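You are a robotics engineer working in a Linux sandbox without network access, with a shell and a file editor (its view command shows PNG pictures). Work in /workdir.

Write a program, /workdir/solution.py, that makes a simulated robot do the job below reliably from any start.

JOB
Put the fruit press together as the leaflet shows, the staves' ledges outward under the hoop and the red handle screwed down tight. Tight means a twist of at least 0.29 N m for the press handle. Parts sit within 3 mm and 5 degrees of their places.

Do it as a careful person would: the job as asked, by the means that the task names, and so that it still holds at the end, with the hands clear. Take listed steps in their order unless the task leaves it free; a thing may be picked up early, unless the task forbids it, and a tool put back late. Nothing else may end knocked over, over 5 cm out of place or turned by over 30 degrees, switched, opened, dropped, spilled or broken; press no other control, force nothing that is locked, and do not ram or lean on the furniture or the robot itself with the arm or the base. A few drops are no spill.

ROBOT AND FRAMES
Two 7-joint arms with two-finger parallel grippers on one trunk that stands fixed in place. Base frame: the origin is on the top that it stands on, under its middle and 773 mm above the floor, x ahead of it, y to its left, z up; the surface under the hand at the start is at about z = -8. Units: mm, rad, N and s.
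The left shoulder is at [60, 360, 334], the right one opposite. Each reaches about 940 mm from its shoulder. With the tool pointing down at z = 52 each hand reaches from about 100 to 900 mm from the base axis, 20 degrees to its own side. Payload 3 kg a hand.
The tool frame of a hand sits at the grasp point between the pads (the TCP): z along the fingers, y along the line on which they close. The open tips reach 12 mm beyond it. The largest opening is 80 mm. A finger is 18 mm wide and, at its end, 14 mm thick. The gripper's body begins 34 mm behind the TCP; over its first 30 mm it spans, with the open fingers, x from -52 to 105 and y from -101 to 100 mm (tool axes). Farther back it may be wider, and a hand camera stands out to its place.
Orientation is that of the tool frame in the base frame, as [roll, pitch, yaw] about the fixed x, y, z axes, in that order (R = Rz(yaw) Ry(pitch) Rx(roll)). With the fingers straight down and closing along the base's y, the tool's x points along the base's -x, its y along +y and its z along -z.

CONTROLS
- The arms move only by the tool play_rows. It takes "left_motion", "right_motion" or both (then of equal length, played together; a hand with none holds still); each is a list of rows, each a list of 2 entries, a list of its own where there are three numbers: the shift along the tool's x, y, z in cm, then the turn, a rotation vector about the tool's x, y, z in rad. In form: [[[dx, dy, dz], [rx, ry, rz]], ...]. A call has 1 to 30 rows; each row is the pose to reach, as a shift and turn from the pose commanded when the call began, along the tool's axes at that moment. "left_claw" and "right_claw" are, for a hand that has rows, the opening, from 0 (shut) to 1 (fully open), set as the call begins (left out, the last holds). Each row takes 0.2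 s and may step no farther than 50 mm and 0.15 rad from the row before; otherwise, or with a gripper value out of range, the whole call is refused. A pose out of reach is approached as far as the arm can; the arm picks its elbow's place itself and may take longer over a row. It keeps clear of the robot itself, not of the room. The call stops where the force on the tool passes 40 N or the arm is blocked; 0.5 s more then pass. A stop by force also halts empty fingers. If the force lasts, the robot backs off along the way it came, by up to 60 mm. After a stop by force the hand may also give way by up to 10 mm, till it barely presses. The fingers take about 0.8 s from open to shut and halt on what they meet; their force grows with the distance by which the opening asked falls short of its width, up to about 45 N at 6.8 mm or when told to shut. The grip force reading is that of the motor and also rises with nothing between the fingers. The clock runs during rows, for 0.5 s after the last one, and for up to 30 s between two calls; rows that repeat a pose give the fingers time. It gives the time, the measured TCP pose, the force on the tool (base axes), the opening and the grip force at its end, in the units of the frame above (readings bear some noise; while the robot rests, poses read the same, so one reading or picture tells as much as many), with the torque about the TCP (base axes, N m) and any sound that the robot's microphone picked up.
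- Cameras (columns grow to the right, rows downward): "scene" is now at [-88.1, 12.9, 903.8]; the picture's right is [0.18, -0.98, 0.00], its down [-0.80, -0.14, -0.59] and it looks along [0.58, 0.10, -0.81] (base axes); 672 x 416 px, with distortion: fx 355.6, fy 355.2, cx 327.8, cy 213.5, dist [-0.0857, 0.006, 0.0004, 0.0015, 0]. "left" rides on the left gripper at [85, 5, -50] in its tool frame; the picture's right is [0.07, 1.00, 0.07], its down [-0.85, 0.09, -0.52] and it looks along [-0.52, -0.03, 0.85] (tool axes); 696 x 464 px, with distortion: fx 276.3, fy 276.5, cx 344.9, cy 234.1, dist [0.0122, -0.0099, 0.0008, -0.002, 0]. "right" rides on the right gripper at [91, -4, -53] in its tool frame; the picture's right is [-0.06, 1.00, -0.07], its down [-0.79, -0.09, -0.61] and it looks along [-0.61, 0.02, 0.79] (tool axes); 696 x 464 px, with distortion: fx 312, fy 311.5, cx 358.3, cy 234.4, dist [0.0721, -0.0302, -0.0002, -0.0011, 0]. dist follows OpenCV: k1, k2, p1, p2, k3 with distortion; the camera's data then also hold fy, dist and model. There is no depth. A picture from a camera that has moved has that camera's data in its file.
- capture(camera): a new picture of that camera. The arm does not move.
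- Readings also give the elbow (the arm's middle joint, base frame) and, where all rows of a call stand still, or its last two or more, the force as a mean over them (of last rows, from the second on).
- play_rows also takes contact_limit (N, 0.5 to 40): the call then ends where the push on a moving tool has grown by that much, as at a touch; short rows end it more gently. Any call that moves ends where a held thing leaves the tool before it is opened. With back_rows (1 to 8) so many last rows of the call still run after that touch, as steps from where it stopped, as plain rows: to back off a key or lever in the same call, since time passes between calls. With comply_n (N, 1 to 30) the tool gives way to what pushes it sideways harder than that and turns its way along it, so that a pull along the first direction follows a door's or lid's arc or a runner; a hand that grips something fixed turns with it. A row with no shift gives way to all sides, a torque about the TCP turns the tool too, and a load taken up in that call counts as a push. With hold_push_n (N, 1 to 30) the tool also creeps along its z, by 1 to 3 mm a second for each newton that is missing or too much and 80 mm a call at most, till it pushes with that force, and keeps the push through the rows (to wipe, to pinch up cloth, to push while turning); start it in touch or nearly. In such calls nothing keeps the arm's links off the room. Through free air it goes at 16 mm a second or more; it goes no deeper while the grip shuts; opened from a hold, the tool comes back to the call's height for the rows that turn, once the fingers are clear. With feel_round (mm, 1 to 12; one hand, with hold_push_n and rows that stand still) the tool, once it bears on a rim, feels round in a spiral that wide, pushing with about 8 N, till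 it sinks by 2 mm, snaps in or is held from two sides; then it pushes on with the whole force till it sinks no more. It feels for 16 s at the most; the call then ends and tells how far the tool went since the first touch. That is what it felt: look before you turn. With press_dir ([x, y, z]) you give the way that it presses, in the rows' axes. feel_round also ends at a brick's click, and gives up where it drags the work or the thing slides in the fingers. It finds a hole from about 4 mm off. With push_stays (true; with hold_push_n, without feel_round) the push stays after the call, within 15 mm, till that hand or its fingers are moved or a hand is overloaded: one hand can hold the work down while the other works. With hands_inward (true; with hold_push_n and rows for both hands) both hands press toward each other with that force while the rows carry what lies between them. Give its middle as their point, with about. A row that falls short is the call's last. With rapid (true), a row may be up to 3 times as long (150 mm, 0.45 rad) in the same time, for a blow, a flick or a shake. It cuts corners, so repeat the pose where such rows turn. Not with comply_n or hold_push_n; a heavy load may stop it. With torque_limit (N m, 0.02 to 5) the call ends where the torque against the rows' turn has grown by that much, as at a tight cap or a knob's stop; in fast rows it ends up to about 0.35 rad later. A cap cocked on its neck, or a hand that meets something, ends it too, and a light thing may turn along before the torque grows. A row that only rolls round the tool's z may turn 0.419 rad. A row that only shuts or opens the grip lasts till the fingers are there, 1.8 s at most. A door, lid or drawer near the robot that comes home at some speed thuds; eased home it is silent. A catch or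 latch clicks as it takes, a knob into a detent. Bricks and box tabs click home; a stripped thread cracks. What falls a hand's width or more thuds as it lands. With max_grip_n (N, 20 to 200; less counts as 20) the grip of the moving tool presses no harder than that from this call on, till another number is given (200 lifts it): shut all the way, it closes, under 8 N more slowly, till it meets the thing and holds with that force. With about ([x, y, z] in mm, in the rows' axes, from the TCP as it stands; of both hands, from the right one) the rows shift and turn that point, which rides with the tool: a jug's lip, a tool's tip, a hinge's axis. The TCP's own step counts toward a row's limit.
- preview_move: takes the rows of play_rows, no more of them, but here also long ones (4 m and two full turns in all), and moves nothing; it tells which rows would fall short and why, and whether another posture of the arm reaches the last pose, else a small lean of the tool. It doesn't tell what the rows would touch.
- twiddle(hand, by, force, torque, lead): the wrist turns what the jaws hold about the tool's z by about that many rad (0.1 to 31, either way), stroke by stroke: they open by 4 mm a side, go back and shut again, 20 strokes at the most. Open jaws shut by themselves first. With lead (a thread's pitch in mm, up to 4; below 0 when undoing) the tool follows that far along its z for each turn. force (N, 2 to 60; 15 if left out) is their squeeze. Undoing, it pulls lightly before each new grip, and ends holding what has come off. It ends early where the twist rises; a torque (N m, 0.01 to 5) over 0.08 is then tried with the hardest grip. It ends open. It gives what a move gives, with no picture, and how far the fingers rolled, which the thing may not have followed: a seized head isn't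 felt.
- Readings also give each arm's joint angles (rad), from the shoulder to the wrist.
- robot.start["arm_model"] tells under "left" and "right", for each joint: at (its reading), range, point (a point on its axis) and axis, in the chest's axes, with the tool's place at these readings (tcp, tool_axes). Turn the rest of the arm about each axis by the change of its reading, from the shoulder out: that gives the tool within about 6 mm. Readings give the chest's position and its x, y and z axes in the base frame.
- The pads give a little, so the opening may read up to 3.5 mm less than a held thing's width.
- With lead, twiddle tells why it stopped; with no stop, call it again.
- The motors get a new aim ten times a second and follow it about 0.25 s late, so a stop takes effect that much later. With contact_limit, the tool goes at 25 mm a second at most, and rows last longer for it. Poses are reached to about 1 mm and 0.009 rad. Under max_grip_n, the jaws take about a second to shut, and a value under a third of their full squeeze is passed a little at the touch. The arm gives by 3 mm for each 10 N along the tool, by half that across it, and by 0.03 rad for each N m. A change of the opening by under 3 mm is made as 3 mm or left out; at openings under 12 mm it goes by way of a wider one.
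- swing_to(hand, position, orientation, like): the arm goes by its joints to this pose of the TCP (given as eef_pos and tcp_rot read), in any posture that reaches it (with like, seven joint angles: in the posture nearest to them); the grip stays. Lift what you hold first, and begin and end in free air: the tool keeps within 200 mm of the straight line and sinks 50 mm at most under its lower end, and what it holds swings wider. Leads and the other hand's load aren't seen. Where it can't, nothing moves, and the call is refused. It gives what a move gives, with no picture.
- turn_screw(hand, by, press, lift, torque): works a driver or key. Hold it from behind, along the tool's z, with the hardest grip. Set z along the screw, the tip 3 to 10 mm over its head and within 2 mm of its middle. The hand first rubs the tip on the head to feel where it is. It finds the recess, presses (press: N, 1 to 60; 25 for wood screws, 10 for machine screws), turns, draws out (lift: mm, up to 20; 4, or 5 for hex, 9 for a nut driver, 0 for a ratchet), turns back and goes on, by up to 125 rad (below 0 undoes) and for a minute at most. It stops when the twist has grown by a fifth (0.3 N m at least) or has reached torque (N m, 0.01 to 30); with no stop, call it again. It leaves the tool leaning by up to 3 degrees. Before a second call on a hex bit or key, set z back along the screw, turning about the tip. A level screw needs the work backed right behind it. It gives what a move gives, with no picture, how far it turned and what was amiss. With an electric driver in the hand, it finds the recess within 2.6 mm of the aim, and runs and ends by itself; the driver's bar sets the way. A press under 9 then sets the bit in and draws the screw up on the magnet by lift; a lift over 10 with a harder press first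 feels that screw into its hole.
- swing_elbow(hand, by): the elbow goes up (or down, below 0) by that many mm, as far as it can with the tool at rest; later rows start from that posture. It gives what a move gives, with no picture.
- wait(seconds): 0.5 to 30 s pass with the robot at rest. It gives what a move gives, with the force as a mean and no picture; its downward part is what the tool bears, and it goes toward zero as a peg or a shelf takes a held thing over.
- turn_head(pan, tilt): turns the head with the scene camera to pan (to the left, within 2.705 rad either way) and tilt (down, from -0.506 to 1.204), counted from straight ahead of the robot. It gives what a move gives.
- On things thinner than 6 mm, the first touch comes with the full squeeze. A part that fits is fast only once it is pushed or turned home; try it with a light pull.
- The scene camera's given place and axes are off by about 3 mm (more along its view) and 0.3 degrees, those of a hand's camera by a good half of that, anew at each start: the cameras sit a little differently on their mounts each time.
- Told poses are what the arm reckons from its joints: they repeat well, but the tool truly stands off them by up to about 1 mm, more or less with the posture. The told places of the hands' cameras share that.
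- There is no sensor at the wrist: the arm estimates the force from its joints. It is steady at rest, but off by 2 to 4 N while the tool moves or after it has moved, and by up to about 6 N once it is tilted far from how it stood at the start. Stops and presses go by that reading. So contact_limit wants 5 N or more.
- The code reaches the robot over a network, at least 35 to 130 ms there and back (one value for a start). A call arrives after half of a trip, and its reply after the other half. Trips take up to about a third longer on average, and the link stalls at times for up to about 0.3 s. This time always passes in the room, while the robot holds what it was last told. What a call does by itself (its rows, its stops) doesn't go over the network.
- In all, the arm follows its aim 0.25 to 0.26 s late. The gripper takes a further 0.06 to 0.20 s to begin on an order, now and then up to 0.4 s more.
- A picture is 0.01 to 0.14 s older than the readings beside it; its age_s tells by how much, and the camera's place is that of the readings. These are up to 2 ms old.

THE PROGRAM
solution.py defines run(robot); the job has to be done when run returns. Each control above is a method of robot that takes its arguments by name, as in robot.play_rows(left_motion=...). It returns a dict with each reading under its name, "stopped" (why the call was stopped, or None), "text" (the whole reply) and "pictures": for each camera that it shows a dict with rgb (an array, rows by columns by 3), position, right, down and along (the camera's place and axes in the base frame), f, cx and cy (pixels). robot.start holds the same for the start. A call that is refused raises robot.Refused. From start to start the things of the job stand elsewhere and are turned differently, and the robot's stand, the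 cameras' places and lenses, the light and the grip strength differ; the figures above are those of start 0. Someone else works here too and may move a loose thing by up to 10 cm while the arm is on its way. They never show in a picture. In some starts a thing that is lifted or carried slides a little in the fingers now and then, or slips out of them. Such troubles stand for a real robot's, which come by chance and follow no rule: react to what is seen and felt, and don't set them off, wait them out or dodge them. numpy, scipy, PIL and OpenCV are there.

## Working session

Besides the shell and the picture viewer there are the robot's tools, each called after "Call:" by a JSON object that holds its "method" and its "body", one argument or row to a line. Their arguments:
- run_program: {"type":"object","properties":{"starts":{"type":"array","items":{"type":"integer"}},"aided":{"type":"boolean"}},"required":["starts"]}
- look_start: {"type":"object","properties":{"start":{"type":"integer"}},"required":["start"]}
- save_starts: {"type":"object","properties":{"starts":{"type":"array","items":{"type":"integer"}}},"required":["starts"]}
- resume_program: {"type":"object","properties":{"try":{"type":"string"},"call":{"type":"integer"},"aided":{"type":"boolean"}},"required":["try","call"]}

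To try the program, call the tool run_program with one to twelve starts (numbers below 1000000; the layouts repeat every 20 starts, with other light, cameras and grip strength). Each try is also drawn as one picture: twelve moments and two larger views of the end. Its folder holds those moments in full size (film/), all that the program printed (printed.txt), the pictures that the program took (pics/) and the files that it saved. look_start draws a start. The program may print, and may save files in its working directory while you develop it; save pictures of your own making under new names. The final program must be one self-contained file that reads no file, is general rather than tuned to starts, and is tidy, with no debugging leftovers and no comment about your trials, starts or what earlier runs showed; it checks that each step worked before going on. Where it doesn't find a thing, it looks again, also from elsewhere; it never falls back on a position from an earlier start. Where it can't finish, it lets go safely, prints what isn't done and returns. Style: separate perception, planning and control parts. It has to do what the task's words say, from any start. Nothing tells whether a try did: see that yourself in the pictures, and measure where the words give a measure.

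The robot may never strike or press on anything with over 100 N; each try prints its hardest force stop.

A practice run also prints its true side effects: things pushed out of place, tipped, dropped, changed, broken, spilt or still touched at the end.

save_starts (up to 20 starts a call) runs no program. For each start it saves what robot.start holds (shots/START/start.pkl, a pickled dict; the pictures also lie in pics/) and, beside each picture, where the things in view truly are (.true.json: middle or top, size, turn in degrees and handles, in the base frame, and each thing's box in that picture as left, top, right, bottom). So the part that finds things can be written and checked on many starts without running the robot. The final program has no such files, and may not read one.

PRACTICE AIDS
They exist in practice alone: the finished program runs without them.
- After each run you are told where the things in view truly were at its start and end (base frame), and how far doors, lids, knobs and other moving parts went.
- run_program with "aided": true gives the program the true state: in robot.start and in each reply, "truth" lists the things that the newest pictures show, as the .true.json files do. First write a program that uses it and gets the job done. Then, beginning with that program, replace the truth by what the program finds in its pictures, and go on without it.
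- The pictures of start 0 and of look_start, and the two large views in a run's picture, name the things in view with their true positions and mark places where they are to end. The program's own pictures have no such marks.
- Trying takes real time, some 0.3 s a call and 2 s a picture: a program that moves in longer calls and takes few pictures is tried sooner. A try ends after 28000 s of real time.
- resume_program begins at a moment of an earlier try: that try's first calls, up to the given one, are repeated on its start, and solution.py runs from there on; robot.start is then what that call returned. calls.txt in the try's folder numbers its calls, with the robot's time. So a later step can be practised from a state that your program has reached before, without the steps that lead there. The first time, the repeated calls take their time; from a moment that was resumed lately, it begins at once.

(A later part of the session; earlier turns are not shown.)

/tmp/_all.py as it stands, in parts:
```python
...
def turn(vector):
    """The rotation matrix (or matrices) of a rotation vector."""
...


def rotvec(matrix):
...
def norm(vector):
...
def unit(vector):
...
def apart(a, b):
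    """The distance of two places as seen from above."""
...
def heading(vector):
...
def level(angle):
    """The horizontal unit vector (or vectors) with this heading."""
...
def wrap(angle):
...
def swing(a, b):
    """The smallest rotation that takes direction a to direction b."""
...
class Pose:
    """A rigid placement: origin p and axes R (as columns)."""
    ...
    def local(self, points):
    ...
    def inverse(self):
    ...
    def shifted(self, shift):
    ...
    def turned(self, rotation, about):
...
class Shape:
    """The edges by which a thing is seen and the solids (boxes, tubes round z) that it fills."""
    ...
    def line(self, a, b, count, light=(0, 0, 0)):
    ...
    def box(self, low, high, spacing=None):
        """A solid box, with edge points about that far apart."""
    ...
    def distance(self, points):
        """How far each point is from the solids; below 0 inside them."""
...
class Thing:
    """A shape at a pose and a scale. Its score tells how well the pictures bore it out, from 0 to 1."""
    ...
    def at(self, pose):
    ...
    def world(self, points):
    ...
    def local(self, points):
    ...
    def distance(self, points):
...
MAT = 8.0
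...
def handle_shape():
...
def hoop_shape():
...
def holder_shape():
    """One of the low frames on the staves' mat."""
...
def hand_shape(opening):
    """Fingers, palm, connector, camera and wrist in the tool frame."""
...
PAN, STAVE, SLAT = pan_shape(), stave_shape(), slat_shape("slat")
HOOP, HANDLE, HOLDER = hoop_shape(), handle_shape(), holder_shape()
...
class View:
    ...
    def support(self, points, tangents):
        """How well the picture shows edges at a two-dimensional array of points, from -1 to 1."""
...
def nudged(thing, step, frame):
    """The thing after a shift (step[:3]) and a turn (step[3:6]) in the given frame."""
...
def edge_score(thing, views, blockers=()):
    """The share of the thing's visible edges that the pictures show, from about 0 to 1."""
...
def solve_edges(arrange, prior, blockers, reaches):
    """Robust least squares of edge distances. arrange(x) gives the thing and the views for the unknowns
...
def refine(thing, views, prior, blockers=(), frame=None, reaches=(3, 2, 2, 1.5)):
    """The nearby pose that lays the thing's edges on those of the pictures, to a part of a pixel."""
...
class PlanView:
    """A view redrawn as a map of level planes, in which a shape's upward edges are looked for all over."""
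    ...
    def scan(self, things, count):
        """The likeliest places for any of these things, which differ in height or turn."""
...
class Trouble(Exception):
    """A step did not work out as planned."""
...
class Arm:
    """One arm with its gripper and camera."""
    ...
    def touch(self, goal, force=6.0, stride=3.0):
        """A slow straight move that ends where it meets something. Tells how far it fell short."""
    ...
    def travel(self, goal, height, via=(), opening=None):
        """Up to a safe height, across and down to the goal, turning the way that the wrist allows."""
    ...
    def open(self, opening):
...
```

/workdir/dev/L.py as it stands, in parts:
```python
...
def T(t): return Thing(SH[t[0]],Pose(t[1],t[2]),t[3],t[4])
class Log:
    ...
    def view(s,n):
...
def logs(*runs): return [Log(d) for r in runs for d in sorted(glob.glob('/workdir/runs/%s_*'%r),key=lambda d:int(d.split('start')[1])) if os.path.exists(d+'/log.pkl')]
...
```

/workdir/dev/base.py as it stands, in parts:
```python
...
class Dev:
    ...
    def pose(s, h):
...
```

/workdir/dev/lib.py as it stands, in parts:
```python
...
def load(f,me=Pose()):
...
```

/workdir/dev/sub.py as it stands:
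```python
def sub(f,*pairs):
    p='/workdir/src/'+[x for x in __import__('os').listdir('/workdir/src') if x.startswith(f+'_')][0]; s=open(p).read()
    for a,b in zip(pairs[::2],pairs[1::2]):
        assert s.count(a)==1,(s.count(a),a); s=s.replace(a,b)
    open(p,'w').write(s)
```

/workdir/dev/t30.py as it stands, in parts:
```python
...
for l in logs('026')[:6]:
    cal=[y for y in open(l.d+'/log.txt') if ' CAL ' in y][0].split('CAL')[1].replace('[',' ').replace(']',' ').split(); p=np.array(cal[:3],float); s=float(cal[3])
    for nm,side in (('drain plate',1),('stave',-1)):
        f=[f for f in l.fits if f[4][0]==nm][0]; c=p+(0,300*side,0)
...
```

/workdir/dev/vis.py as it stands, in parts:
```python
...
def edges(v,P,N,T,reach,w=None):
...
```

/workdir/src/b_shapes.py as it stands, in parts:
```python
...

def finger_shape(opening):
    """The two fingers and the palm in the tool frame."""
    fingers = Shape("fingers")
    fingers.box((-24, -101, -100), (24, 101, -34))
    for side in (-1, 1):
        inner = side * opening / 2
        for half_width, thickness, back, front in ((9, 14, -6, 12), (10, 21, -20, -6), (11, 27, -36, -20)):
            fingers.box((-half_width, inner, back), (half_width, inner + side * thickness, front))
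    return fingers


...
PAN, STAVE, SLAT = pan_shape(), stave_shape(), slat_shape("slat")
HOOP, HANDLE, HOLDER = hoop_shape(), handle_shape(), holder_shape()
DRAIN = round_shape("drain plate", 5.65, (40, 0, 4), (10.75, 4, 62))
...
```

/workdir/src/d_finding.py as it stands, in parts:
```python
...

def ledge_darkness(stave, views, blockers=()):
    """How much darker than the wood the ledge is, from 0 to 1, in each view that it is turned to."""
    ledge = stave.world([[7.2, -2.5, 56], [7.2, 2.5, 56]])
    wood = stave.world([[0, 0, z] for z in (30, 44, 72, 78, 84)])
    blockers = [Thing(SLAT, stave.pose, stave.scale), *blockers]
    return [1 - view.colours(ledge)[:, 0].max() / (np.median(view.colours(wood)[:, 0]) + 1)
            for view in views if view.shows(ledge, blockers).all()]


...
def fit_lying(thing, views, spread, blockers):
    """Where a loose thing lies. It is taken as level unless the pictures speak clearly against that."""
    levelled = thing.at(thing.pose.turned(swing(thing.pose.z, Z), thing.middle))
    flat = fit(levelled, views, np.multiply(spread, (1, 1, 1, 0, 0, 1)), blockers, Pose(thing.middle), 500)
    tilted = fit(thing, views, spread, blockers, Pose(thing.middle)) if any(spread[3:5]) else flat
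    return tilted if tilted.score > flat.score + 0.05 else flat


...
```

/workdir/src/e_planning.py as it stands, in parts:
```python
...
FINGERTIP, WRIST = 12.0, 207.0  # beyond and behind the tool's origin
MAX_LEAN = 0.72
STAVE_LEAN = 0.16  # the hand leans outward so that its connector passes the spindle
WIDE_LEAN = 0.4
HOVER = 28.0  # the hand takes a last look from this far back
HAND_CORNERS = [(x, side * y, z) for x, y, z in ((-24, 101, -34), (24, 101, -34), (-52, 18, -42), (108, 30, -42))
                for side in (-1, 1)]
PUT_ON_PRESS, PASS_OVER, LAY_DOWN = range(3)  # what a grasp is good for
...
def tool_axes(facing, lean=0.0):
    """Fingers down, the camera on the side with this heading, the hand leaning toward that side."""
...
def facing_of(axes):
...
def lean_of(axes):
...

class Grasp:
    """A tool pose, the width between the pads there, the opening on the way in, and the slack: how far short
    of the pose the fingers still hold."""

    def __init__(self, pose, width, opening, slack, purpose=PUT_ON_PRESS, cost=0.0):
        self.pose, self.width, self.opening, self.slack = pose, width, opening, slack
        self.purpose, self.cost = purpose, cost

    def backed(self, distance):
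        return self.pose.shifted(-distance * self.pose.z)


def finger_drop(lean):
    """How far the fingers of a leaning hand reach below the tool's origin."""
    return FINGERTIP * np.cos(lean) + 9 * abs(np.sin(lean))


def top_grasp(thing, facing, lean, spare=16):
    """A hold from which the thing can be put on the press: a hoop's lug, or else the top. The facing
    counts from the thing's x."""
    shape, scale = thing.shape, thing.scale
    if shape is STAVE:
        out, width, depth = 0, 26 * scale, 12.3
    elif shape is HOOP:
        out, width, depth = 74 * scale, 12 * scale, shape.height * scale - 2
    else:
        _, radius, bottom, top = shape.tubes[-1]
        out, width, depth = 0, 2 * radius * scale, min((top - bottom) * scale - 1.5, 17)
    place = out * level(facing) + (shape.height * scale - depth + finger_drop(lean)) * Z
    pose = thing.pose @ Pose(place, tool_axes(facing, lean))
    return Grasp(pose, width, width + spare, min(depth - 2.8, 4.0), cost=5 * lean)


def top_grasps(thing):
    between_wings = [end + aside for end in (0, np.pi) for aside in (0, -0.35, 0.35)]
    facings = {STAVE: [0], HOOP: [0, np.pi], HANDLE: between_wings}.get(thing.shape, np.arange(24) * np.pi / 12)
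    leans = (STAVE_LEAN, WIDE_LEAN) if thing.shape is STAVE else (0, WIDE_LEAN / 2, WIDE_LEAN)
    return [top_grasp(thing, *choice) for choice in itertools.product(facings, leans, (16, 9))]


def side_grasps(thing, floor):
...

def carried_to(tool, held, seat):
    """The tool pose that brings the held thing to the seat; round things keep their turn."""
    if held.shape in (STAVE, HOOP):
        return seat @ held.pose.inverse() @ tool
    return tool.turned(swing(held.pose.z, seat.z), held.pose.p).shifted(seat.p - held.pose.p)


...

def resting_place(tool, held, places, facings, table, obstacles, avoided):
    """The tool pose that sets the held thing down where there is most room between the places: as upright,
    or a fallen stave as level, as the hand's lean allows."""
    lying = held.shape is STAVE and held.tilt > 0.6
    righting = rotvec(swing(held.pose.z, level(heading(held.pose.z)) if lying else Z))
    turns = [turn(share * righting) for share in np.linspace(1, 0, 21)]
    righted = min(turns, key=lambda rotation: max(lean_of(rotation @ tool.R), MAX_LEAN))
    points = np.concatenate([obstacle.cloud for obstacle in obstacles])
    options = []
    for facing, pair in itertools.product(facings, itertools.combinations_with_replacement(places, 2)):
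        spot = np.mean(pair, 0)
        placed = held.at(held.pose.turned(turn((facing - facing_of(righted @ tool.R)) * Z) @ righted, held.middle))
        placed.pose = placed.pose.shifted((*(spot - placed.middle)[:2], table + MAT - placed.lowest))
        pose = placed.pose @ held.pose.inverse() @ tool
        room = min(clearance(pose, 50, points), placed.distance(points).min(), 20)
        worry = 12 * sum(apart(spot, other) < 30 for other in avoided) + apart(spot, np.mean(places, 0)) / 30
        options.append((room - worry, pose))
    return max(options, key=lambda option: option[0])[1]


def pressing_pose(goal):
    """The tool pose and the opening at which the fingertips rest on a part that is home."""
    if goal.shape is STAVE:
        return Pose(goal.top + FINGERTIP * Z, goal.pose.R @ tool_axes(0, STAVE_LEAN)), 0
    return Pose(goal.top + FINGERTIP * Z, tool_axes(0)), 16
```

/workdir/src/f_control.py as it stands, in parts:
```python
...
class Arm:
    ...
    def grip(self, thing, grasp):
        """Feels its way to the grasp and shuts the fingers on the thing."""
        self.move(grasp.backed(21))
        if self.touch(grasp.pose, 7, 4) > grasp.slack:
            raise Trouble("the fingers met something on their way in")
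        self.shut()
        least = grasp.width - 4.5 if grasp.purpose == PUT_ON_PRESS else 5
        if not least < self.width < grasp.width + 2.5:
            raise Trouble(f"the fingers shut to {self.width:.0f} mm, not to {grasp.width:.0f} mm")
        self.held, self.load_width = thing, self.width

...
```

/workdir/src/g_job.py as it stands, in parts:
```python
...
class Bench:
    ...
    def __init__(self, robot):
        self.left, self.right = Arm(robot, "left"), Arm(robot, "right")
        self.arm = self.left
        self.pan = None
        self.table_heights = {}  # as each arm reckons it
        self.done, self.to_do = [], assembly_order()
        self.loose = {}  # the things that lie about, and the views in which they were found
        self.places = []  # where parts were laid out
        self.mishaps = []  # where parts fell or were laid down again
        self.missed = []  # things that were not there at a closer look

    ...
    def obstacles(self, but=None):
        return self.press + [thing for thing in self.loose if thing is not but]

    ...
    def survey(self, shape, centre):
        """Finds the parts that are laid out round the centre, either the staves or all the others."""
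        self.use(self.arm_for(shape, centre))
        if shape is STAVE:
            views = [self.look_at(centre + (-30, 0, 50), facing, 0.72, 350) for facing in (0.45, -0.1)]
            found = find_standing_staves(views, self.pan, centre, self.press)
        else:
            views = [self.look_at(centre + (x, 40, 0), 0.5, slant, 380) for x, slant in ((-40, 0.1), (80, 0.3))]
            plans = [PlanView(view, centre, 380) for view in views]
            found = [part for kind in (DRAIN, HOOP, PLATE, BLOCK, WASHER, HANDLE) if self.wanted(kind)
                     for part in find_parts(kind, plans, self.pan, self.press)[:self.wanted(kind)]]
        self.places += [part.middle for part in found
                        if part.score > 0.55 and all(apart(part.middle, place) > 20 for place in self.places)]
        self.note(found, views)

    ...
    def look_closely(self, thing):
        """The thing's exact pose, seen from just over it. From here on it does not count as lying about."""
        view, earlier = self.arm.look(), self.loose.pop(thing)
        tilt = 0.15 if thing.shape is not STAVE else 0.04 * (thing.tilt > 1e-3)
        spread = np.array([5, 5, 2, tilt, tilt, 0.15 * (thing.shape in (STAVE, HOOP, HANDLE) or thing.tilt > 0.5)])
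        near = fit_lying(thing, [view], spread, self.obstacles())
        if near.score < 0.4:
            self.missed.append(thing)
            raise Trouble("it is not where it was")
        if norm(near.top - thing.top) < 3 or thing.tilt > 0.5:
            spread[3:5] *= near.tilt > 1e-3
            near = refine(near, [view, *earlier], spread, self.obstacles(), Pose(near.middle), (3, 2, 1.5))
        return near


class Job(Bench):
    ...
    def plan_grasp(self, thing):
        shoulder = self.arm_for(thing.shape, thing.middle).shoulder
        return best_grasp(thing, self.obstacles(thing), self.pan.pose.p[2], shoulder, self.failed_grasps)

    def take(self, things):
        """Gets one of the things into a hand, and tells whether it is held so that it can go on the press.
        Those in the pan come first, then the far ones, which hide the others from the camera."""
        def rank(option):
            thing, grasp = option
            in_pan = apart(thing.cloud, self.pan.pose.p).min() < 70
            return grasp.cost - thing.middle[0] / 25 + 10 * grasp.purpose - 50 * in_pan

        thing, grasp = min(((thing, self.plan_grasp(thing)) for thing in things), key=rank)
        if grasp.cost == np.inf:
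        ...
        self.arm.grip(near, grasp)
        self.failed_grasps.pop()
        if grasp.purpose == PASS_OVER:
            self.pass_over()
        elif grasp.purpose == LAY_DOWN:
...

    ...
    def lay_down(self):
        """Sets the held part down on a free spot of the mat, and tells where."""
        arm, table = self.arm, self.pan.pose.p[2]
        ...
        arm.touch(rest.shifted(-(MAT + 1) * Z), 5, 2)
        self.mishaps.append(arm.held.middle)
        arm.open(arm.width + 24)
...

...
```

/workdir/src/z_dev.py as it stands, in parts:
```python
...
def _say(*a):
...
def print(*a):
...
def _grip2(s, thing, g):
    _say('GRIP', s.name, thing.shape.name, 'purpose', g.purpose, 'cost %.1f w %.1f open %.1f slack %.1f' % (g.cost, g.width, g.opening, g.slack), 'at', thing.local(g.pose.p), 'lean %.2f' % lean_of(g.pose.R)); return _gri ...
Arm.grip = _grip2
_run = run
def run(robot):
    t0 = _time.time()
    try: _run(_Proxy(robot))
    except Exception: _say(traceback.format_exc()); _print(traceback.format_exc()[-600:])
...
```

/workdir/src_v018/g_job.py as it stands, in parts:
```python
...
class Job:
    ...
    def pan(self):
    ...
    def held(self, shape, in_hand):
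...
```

```bash
cd /workdir/dev; grep -n "MAT\b" ../src/*.py | cut -c1-170; cat > t32.py <<'E'
from L import *
import time
def mat_shape():
    mat = Shape("mat", 8.0, 200.0)
    mat.box((-164, -132, 0), (164, 132, 8))
    for side in (-1, 1):
        mat.line((157 * side, -125, 8), (157 * side, 125, 8), 25, side * X)
        mat.line((-157, 125 * side, 8), (157, 125 * side, 8), 30, side * Y)
    return mat
M=mat_shape()
def find_mat(views,pan,centre):
    guesses = [Thing(M, Pose(pan.pose.p[2] * Z, turn(a * Z)), s) for a in np.arange(-0.42, 0.43, 0.035) for s in np.arange(0.88, 1.06, 0.03)]
    mat = PlanView(views[0], centre, 360, 3.0).scan(guesses, 1)[0]
    s0=mat.score
    def arrange(x):
        m=nudged(mat,x,mat.pose); m.scale+=x[6]; return m,views
    m=arrange(solve_edges(arrange,[5,5,0,0,0,.05,.03],(),(5,4,3,2)))[0]; m.score=edge_score(m,views)
    return m,s0
for l in logs('025','026'):
    cal=[y for y in open(l.d+'/log.txt') if ' CAL ' in y][0].split('CAL')[1].replace('[',' ').replace(']',' ').split(); p=np.array(cal[:3],float); s=float(cal[3]); pan=Thing(PAN,Pose(p),s)
    out=[]
    for nm,side in (('drain plate',1),('stave',-1)):
        f=[f for f in l.fits if f[4][0]==nm][0]; V=[l.view(n) for n in f[2]]; t=time.time(); m,s0=find_mat(V,pan,p+(0,300*side,0))
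        # residual per side in mm
        r=[]
        for k,(a,b) in enumerate(((0,25),(25,55),(55,80),(80,110))):
            e=M.edges[a:b]; d=np.arange(-12,12.1,.5)
            sc=sum(v.support(m.world(e[:,0][None]+d[:,None,None]*e[:,2][None]),e[:,1]@m.pose.R.T).mean(1) for v in V)
            pk=[d[i] for i in range(1,len(d)-1) if sc[i]>=max(sc[i-1],sc[i+1]) and sc[i]>.6*sc.max()]; r.append(','.join('%g'%x for x in pk))
        out.append('%.2f>%.2f s%.3f/%.3f %s yaw%.0f %s %.1fs'%(s0,m.score,m.scale,s,np.round(m.pose.p-p)[:2],np.degrees(heading(m.pose.x)),' '.join(r),time.time()-t))
    print(l.name,*out,sep=' | ')
E
python3 t32.py
```

```text
../src/b_shapes.py:6:MAT = 8.0
../src/d_finding.py:72:    foot = pan.pose.p[2] + MAT * pan.scale
../src/e_planning.py:123:    floor = table + MAT * thing.scale * (thing.lowest > table + 5)
../src/e_planning.py:174:        placed.pose = placed.pose.shifted((*(spot - placed.middle)[:2], table + MAT - placed.lowest))
../src/g_job.py:140:            self.note(find_parts(HOLDER, plans[1::2], self.pan, self.press, [MAT]), views)
../src/g_job.py:246:            self.note(find_parts(HOLDER, [PlanView(view, centre, 250)], self.pan, [arm.held], [MAT]), [view])
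../src/g_job.py:251:        arm.touch(rest.shifted(-(MAT + 1) * Z), 5, 2)
025_0 | 0.75>0.66 s0.933/0.931 [-58. 334.] yaw8 -1.5,7 4,11.5 -0.5,8.5 -0.5,7 0.9s | 0.72>0.73 s0.942/0.931 [ -28. -285.] yaw1 0,7.5 -0.5,7 -6.5,0,3 -0.5,6.5 0.9s
025_1 | 0.60>0.73 s0.964/0.949 [ 30. 307.] yaw-13 -7,0.5 0,7 -0.5,5.5,7.5 0,7.5 0.9s | 0.67>0.68 s0.969/0.949 [  -7. -293.] yaw-3 -5.5,2 0,7.5 -0.5,6,8.5 -0.5,7.5 0.9s
025_2 | 0.68>0.66 s0.999/0.939 [ 74. 306.] yaw-15 -0.5 -0.5,6.5 0,5,8 -6.5,-2 0.9s | 0.68>0.65 s0.955/0.939 [  -0. -305.] yaw-6 -6 -0.5,7 -0.5,6,8 0 0.9s
025_3 | 0.76>0.82 s0.989/0.942 [ 36. 290.] yaw-2 -7,1 0,7.5 -0.5,8 -0.5,7.5 0.9s | 0.56>0.67 s0.961/0.942 [  27. -311.] yaw-2 0,7 0,7 -5.5,1,3 -1,7 0.9s
025_4 | 0.67>0.58 s0.970/0.945 [ 41. 344.] yaw-1 -0.5,7 0,7.5 6.5 -0.5,7 0.8s | 0.73>0.66 s0.959/0.945 [ -16. -274.] yaw-5 0 0,7 -6.5,0,2.5 0,7 0.9s
025_5 | 0.78>0.57 s1.007/0.990 [-29. 299.] yaw10 -10.5,-3 0,7.5 -5.5,3 -0.5,7.5 0.9s | 0.57>0.65 s1.008/0.990 [  17. -313.] yaw4 -5,1.5 -0.5,7.5 -0.5,6,8 -0.5,7.5 0.9s
026_21 | 0.67>0.69 s0.963/0.952 [ 35. 306.] yaw-13 -1,6 0.5,7.5 -5.5,2 0,7.5 0.9s | 0.62>0.62 s0.971/0.952 [  -8. -293.] yaw-3 -6,3 0,7.5 -0.5,6,8.5 -0.5,7.5 0.9s
026_23 | 0.84>0.87 s0.991/0.943 [ 36. 290.] yaw-2 -7,1 0,7.5 0,7.5 -0.5,7.5 0.9s | 0.63>0.72 s0.962/0.943 [  28. -310.] yaw-2 -0.5,8 -0.5,7 -6,0,2 0,7 0.9s
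026_26 | 0.76>0.73 s0.993/0.956 [  5. 268.] yaw-9 -5.5,1.5 -0.5,7 0,8 -0.5,7.5 0.9s | 0.72>0.66 s0.970/0.956 [ -53. -327.] yaw-6 -5 0,7 0,6.5,9.5 0.5,7.5 0.9s
026_27 | 0.68>0.61 s0.943/0.925 [ 12. 319.] yaw8 -0.5,8 -0.5 -5,-1.5 -0.5,7 0.9s | 0.57>0.73 s0.945/0.925 [  43. -300.] yaw1 -0.5 0,7 -5.5,2.5 0 0.9s
026_28 | 0.60>0.62 s1.010/0.928 [ 69. 310.] yaw5 -1,6.5 0,7.5 -9,-6 -1,7,11.5 0.9s | 0.74>0.70 s0.946/0.928 [  -9. -283.] yaw-5 -5 0,7.5 -0.5,6,8.5 0,7 0.9s
026_29 | 0.87>0.52 s0.979/0.981 [ -6. 298.] yaw14 -0.5,6.5 -10,-3.5 -11.5,-3.5 0,7 0.9s | 0.56>0.63 s1.001/0.981 [  24. -316.] yaw5 1,6.5 -0.5,7 -6.5,0,2 0,7 0.9s
```

```bash
cd /workdir/dev; python3 - <<'E'
from sub import sub
import re
sub('b',"MAT = 8.0\n","MAT_REACHES, MAT_RIM = np.array([162, 132, 162, 132]), 7.3\n",
'''def finger_shape(opening):''','''def mat_shape(reaches):
    """One of the two boards that the parts are laid out on. It reaches so far along x, y, -x and -y."""
    mat = Shape("mat", 8.0)
    mat.box((*-reaches[2:], 0), (*reaches[:2], mat.height))
    inner = (reaches - MAT_RIM)[:, None] * level(np.arange(4) * np.pi / 2) + mat.height / 2 * Z
    for side in range(4):
        mat.line(inner[side] + inner[side - 1], inner[side] + inner[side - 3], 28, level(side * np.pi / 2))
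    return mat


def finger_shape(opening):''',
"HOOP, HANDLE, HOLDER = hoop_shape(), handle_shape(), holder_shape()","HOOP, HANDLE, HOLDER, MAT = hoop_shape(), handle_shape(), holder_shape(), mat_shape(MAT_REACHES)")
sub('d',"+ MAT * pan.scale","+ MAT.height * pan.scale",
'''def ledge_darkness(''','''def find_mat(views, pan, centre):
    """The mat near the centre, if there is one. Each of its sides is slid onto the two edges of the rim."""
    guesses = [Thing(MAT, Pose(pan.pose.p[2] * Z, turn(angle * Z)), scale)
               for angle in np.arange(-0.42, 0.43, 0.035) for scale in np.arange(0.88, 1.06, 0.03)]
    shifts, (points, tangents, outward) = np.arange(-12, 12, 0.5), MAT.edges.transpose(1, 0, 2)
    for mat in PlanView(views[0], centre, 360, 3.0).scan(guesses, 1):
        mat = refine(mat, views, (5, 5, 0, 0, 0, 0.05), reaches=(5, 4, 3))
        support = np.mean([view.support(mat.world(points + (shifts[:, None, None] + rim) * outward),
                                        tangents @ mat.pose.R.T) for view in views for rim in (0, MAT_RIM)], 0)
        sides = support.reshape(len(shifts), 4, -1).mean(2)
        if sides.max(0).mean() > 0.35:
            return Thing(mat_shape(MAT_REACHES + shifts[sides.argmax(0)]), mat.pose, mat.scale)
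    return None


def ledge_darkness(''',
'''    """Where a loose thing lies. It is taken as level unless the pictures speak clearly against that."""''',
'''    """Where a loose thing lies. A small one is taken as level unless the pictures speak clearly against it."""''',
"flat.score + 0.05 else","flat.score + 0.05 * (thing.shape is not HOOP) else")
s=open('/workdir/src/e_planning.py').read()
a=s.index('class Grasp:'); b=s.index('def carried_to')
s=s[:a]+'''class Grasp:
    """A tool pose, the thing's width and depth between the pads there, and the opening on the way in."""

    def __init__(self, pose, width, depth, opening, purpose, cost):
        self.pose, self.width, self.depth, self.opening = pose, width, depth, opening
        self.purpose, self.cost = purpose, cost

    def backed(self, distance):
        return self.pose.shifted(-distance * self.pose.z)


def top_grasp(thing, facing, lean, spare=16):
    """A hold from which the thing can be put on the press: a hoop's lug, or else the top. The facing
    counts from the thing's x."""
    shape, scale = thing.shape, thing.scale
    if shape is STAVE:
        out, width, depth = 0, 26 * scale, 12.3
    elif shape is HOOP:
        out, width, depth = 74 * scale + FINGERTIP * np.sin(lean), 12 * scale, shape.height * scale - 2
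    else:
        _, radius, bottom, top = shape.tubes[-1]
        out, width, depth = 0, 2 * radius * scale, min((top - bottom) * scale - 1.5, 17)
    height = shape.height * scale - depth + FINGERTIP * np.cos(lean) + 9 * abs(np.sin(lean))
    pose = thing.pose @ Pose(out * level(facing) + height * Z, tool_axes(facing, lean))
    return Grasp(pose, width, depth, width + spare, PUT_ON_PRESS, 5 * abs(lean) + 2 * (abs(lean) > WIDE_LEAN))


def top_grasps(thing):
    between_wings = [end + aside for end in (0, np.pi) for aside in (0, -0.35, 0.35)]
    facings = {STAVE: [0], HOOP: [0, np.pi], HANDLE: between_wings}.get(thing.shape, np.arange(24) * np.pi / 12)
    leans = {STAVE: [STAVE_LEAN, 0.6], HOOP: [0, 0.2]}.get(thing.shape, [0, 0.2, -0.6])
    return [top_grasp(thing, *choice) for choice in itertools.product(facings, [*leans, WIDE_LEAN], (16, 9))]


def side_grasps(thing):
    """Other ways to lift a thing that has fallen or stands awkwardly. They all call for a second grasp."""
    if abs(thing.pose.z[2]) < 0.94:
        facings = heading(thing.pose.z) + np.array([0, np.pi])
    else:
        facings = heading(thing.pose.x) + np.arange(4) * np.pi / 2
    places = np.linspace(0, thing.shape.height, int(thing.shape.height / 10) + 3)[1:-1]
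    for facing, lean, along in itertools.product(facings, np.linspace(-0.66, 0.66, 7), places):
        axes = tool_axes(facing, lean)
        pose = Pose(thing.world(along * Z) - 3 * axes[:, 2], axes)
        points = pose.local(thing.cloud)
        _, across, down = points[(np.abs(points[:, 0]) < 10) & (points[:, 2] < FINGERTIP + 2)].T
        if not len(across) or np.ptp(across) > 60:
            continue
        middle, width = (across.min() + across.max()) / 2, np.ptp(across)
        depth = FINGERTIP - max(down[side * (across - middle) > width / 2 - 2].min() for side in (-1, 1))
        if thing.shape is not STAVE:
            purpose, cost = LAY_DOWN, 18 + 4 * (pose.z @ thing.pose.z)
        elif 15 < along < 45 and pose.x @ thing.pose.z < -0.75 and pose.z @ thing.pose.z > -0.2:
            purpose, cost = PASS_OVER, 12 + abs(along - 41) / 15  # the top sticks out, away from the camera
        else:
            purpose, cost = LAY_DOWN, 17 + abs(along - 41) / 15
        for spare in (16, 8):
            yield Grasp(pose.shifted(middle * pose.y), width, depth, width + spare, purpose, cost + 2 * abs(lean))


def clearance(tool, opening, points):
    """The least distance between the open hand and those of the points that its fingertips pass."""
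    points = tool.local(points)
    return hand_shape(opening).distance(points[points[:, 2] < FINGERTIP + 0.5]).min(initial=50)


def landing(grasp, points, table):
    """How far short of the grasp the fingertips have to stay to keep off the points and the table."""
    x, y, z = grasp.pose.local(points).T
    outer = grasp.opening / 2 + 14
    below = z[(np.abs(x) < 11) & (np.abs(y) > grasp.width / 2) & (np.abs(y) < outer + 2)]
    tips = grasp.pose(list(itertools.product((-9, 9), (-outer, outer), [FINGERTIP])))
    return max(0, FINGERTIP + 1 - below.min(initial=np.inf), table + 1 - tips[:, 2].min())


def strain(tool, shoulder):
    """How hard a pose is on the arm: its wrist is too near the shoulder or too far off, or much turned."""
    reach = apart(tool(-WRIST * Z), shoulder)
    return max(0, 315 - reach, reach - 750) / 8, abs(wrap(facing_of(tool.R) - 0.6 * np.sign(shoulder[1])))


def points_near(things, place, radius):
    points = np.concatenate([thing.cloud for thing in things])
    return points[apart(points, place) < radius]


def best_grasp(thing, obstacles, table, shoulder, failed):
    """The grasp that is deep, clear of other things, easy on the arm and unlike the tool poses that failed.
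    Its cost is infinite if the hand cannot get at the thing."""
    others = points_near(obstacles, thing.middle, 240)

    def priced(grasp):
        short, spare = landing(grasp, others, table), grasp.depth - LEAST_HOLD - 1
        pose = grasp.pose = grasp.backed(min(short, spare))
        grasp.depth -= min(short, spare)
        points = others if grasp.purpose == PUT_ON_PRESS else np.concatenate([others, thing.cloud])
        room = clearance(pose, grasp.opening, points)
        possible = (lean_of(pose.R) < MAX_LEAN and pose(HAND_CORNERS)[:, 2].min() > table + 8 and room > -5
                    and clearance(grasp.backed(HOVER), grasp.opening, points) > 1)
        tried = sum((pose.y @ other.y) ** 2 for other in failed if norm(pose.p - other.p) < 12)
        awkward = np.dot(strain(pose, shoulder), (1, 1) if grasp.purpose == PUT_ON_PRESS else (0.4, 0.2))
        grasp.cost += 0.15 * max(0, 7 - room) ** 2 + 0.5 * max(0, 8 - grasp.depth) + 25 * (short > spare + 1)
        grasp.cost += awkward + 8 * abs(pose.y[2]) + 4 * tried
        grasp.cost += 0.1 * (grasp.width - grasp.opening) if possible else np.inf
        return grasp

    grasps = [priced(grasp) for grasp in top_grasps(thing)]
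    if min(grasp.cost for grasp in grasps) > 11:
        grasps += [priced(grasp) for grasp in side_grasps(thing)]
    return min(grasps, key=lambda grasp: grasp.cost)


'''+s[b:]
a=s.index('def resting_place'); b=s.index('def pressing_pose')
s=s[:a]+'''def resting_place(tool, held, shoulder, pan, points, avoided):
    """The tool pose that sets the held thing down beside the pan, clear of the points: as upright, or a
    fallen stave as level, as the hand's lean allows."""
    lying = held.shape is STAVE and held.tilt > 0.6
    righting = rotvec(swing(held.pose.z, level(heading(held.pose.z)) if lying else Z))
    turns = [turn(share * righting) for share in np.linspace(1, 0, 21)]
    righted = min(turns, key=lambda rotation: max(lean_of(rotation @ tool.R), MAX_LEAN))
    options = []
    for facing, x, y in itertools.product((0.1, np.pi / 2), range(0, 131, 26), range(-140, 341, 20)):
        spot = pan.pose.p + (x, y, MAT.height)
        rotation = turn((facing * np.sign(shoulder[1]) - facing_of(righted @ tool.R)) * Z) @ righted
        placed = held.at(held.pose.turned(rotation, held.middle))
        placed.pose = placed.pose.shifted(spot - (*placed.middle[:2], placed.lowest))
        pose, near = placed.pose @ held.pose.inverse() @ tool, points[apart(points, spot) < 200]
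        room = min(clearance(pose, 50, near), placed.distance(near).min(initial=25))
        worry = 8 * sum(apart(spot, other) < 30 for other in avoided) + apart(spot, tool.p) / 60
        options.append((room - worry - 3 * strain(pose, shoulder)[0], pose))
    return max(options, key=lambda option: option[0])[1]


'''+s[b:]
s=s.replace("HOVER = 28.0","LEAST_HOLD = 2.8  # the pads have to cover this much of a thing\nHOVER = 28.0")
open('/workdir/src/e_planning.py','w').write(s)
sub('f',"if self.touch(grasp.pose, 7, 4) > grasp.slack:","if self.touch(grasp.pose, 7, 3) > min(grasp.depth - LEAST_HOLD, 7):")
sub('g',"        self.places = []  # where parts were laid out\n","        self.mats = {}  # on each arm's side\n",
"return self.press + [thing for thing in self.loose if thing is not but]","return self.press + [thing for thing in self.loose if thing is not but]",
'''        self.places += [part.middle for part in found
                        if part.score > 0.55 and all(apart(part.middle, place) > 20 for place in self.places)]
''','''        self.mats[self.arm] = self.mats.get(self.arm) or find_mat(views, self.pan, centre)
''',
"self.press, [MAT]), views)","self.press, [MAT.height]), views)",
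'''        """The thing's exact pose, seen from just over it. From here on it does not count as lying about."""''','''        """The thing's exact pose, seen from just over it. If it has not moved, the earlier views give its depth."""''',
'''        if norm(near.top - thing.top) < 3 or thing.tilt > 0.5:
''','''        if norm(np.cross(near.top - thing.top, unit(near.top - view.pose.p))) < 3:
''',
'''(3, 2, 1.5))
        return near
''','''(3, 2, 1.5))
        self.loose[near] = earlier if norm(near.top - thing.top) < 3 else []
        return near
''',
'''        return best_grasp(thing, self.obstacles(thing), self.pan''','''        obstacles = [*self.obstacles(thing), *filter(None, self.mats.values())]
        return best_grasp(thing, obstacles, self.pan''',
'''        self.failed_grasps.pop()
''','''        self.failed_grasps.pop()
        del self.loose[near]
''',
'''            self.missed.append(thing)
            raise Trouble("it is not where it was")''','''            self.missed.append(thing)
            self.mishaps.append(thing.middle)
            raise Trouble("it is not where it was")''')
s=open('/workdir/src/g_job.py').read()
a=s.index('        """Sets the held part down on a free'); b=s.index('        self.mishaps.append(arm.held.middle)')
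s=s[:a]+'''        """Sets the held part down on a free spot, and tells where."""
        arm = self.arm
        rims = [mat.world(mat.shape.edges[:, 0]) for mat in self.mats.values() if mat]
        points = np.concatenate([thing.cloud for thing in self.obstacles()] + rims)
        rest = resting_place(arm.pose, arm.held, arm.shoulder, self.pan, points, self.mishaps)
        arm.wary = True
        arm.travel(rest.shifted(25 * Z), self.safe_height + 50)
        arm.touch(rest.shifted(-(MAT.height + 1) * Z), 5, 2)
'''+s[b:]
open('/workdir/src/g_job.py','w').write(s)
sub('z',"'cost %.1f w %.1f open %.1f slack %.1f' % (g.cost, g.width, g.opening, g.slack)","'cost %.1f w %.1f open %.1f depth %.1f' % (g.cost, g.width, g.opening, g.depth)",
"_run = run\n",'''_INJ = {'p': {}, 'due': None, 'n': 0, 'max': 4}
_play = Arm._play
def _play2(s, poses, opening=None, **o):
    if not s.load: _INJ['due'] = None
    elif _INJ['due'] is None:
        R = _INJ['rng']; _INJ['due'] = int(R.integers(2, 20)) if R.random() < _INJ['p'].get(s.load.shape.name, 0) and _INJ['n'] < _INJ['max'] and s.held.lowest < 50 else 10 ** 6
    if s.load and not o and _INJ['due'] <= len(poses):
        k = max(1, _INJ['due']); _INJ['n'] += 1; load = s.load; _play(s, poses[:k], opening); s.load = None
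        _say('INJECT', load.shape.name, s.pose.p); _play(s, poses[k - 1:k], s.width + 5); s.load = load
        return _play(s, poses[k - 1:k], 0)
    if s.load: _INJ['due'] -= len(poses) if not o else -10 ** 6
    return _play(s, poses, opening, **o)
Arm._play = _play2
_run = run
''',"    t0 = _time.time()\n","    t0 = _time.time(); _INJ['rng'] = np.random.default_rng(int(robot.start['pictures']['left']['f'] * 1000))\n")
sub('z',"_INJ = {'p': {}","_INJ = {'p': {'stave': .25, 'drain plate': .4, 'hoop': .2, 'pressing plate': .2, 'block': .1, 'washer': .2, 'handle': .25}")
E
./build.sh; python3 - <<'E'
from L import *
import time
l=Log('026_27'); pan=T([f for f in l.fits if f[1]=='track_pan'][5][4])
mats=[find_mat([l.view(n) for n in [f for f in l.fits if f[4][0]==nm][0][2]],pan,pan.pose.p+(0,300*s,0)) for nm,s in (('drain plate',1),('stave',-1))]
print([(m.shape.boxes,m.scale) for m in mats])
for f in l.fits:
    if f[1]=='look_closely' and f[0] in (26,122,254,294,437,593,634) or (f[1]=='look_closely' and f[4][0] in('hoop','block')):
        t=T(f[4]); t0=time.time(); sh=np.array([60,360*np.sign(t.pose.p[1]),334]); g=best_grasp(t,[pan,*mats],pan.pose.p[2],sh,[])
        print(f[0],t.shape.name,g.purpose,'c%.1f d%.1f w%.0f o%.0f'%(g.cost,g.depth,g.width,g.opening),t.local(g.pose.p),'lean %.2f fac %.2f %.1fs'%(lean_of(g.pose.R),facing_of(g.pose.R),time.time()-t0),end=' ')
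        t0=time.time(); r=resting_place(g.pose,t,sh,pan,np.concatenate([pan.cloud]+[m.world(m.shape.edges[:,0]) for m in mats]),[]); print(r.p-pan.pose.p,'%.1fs'%(time.time()-t0))
E
```

```text
1855 solution.py
[([(array([-162.5, -131.5,    0. ]), array([162., 124.,   8.]))], np.float64(1.0)), ([(array([-157.5, -132.5,    0. ]), array([162.5, 133. ,   8. ]))], np.float64(0.9400000000000001))]
26 drain plate 0 c-1.1 d17.0 w20 o36 [ 0.    0.   56.59] lean 0.17 fac 0.26 0.1s [104.   340.    60.35] 0.3s
122 stave 0 c-0.4 d12.3 w24 o40 [ 0.    0.   91.06] lean 0.16 fac -0.17 0.0s [   0.   -140.     92.43] 0.3s
254 stave 1 c12.7 d3.8 w24 o40 [-13.82   0.13  42.33] lean 0.00 fac 0.57 0.6s [  54.46 -140.25   29.77] 0.5s
294 stave 2 c19.3 d7.1 w24 o40 [ 9.64  0.07 81.83] lean 0.00 fac -1.83 0.6s [  59.98 -143.41   21.1 ] 0.6s
437 stave 1 c11.6 d6.6 w24 o40 [10.19 -0.08 40.92] lean 0.00 fac 1.56 0.6s [  55.76 -140.38   21.62] 0.6s
503 hoop 0 c-0.5 d10.9 w11 o27 [-74.     0.    15.14] lean 0.00 fac -0.47 0.0s [ 68.1  326.83  22.  ] 0.6s
563 block 0 c-1.5 d11.0 w45 o61 [ 0.    0.   15.05] lean 0.00 fac 0.52 0.3s [130.   300.    21.92] 0.5s
578 block 0 c-1.5 d10.7 w45 o61 [ 0.    0.   15.36] lean 0.00 fac 0.52 0.4s [ 78.  340.   22.2] 0.5s
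593 washer 0 c-0.0 d5.0 w27 o43 [ 0.    0.   15.52] lean 0.00 fac 0.52 0.4s [  0.   240.    22.36] 0.5s
634 handle 0 c0.3 d7.6 w25 o41 [-0.    0.   22.74] lean 0.16 fac 2.00 0.1s [104.   340.    29.03] 0.5s
```

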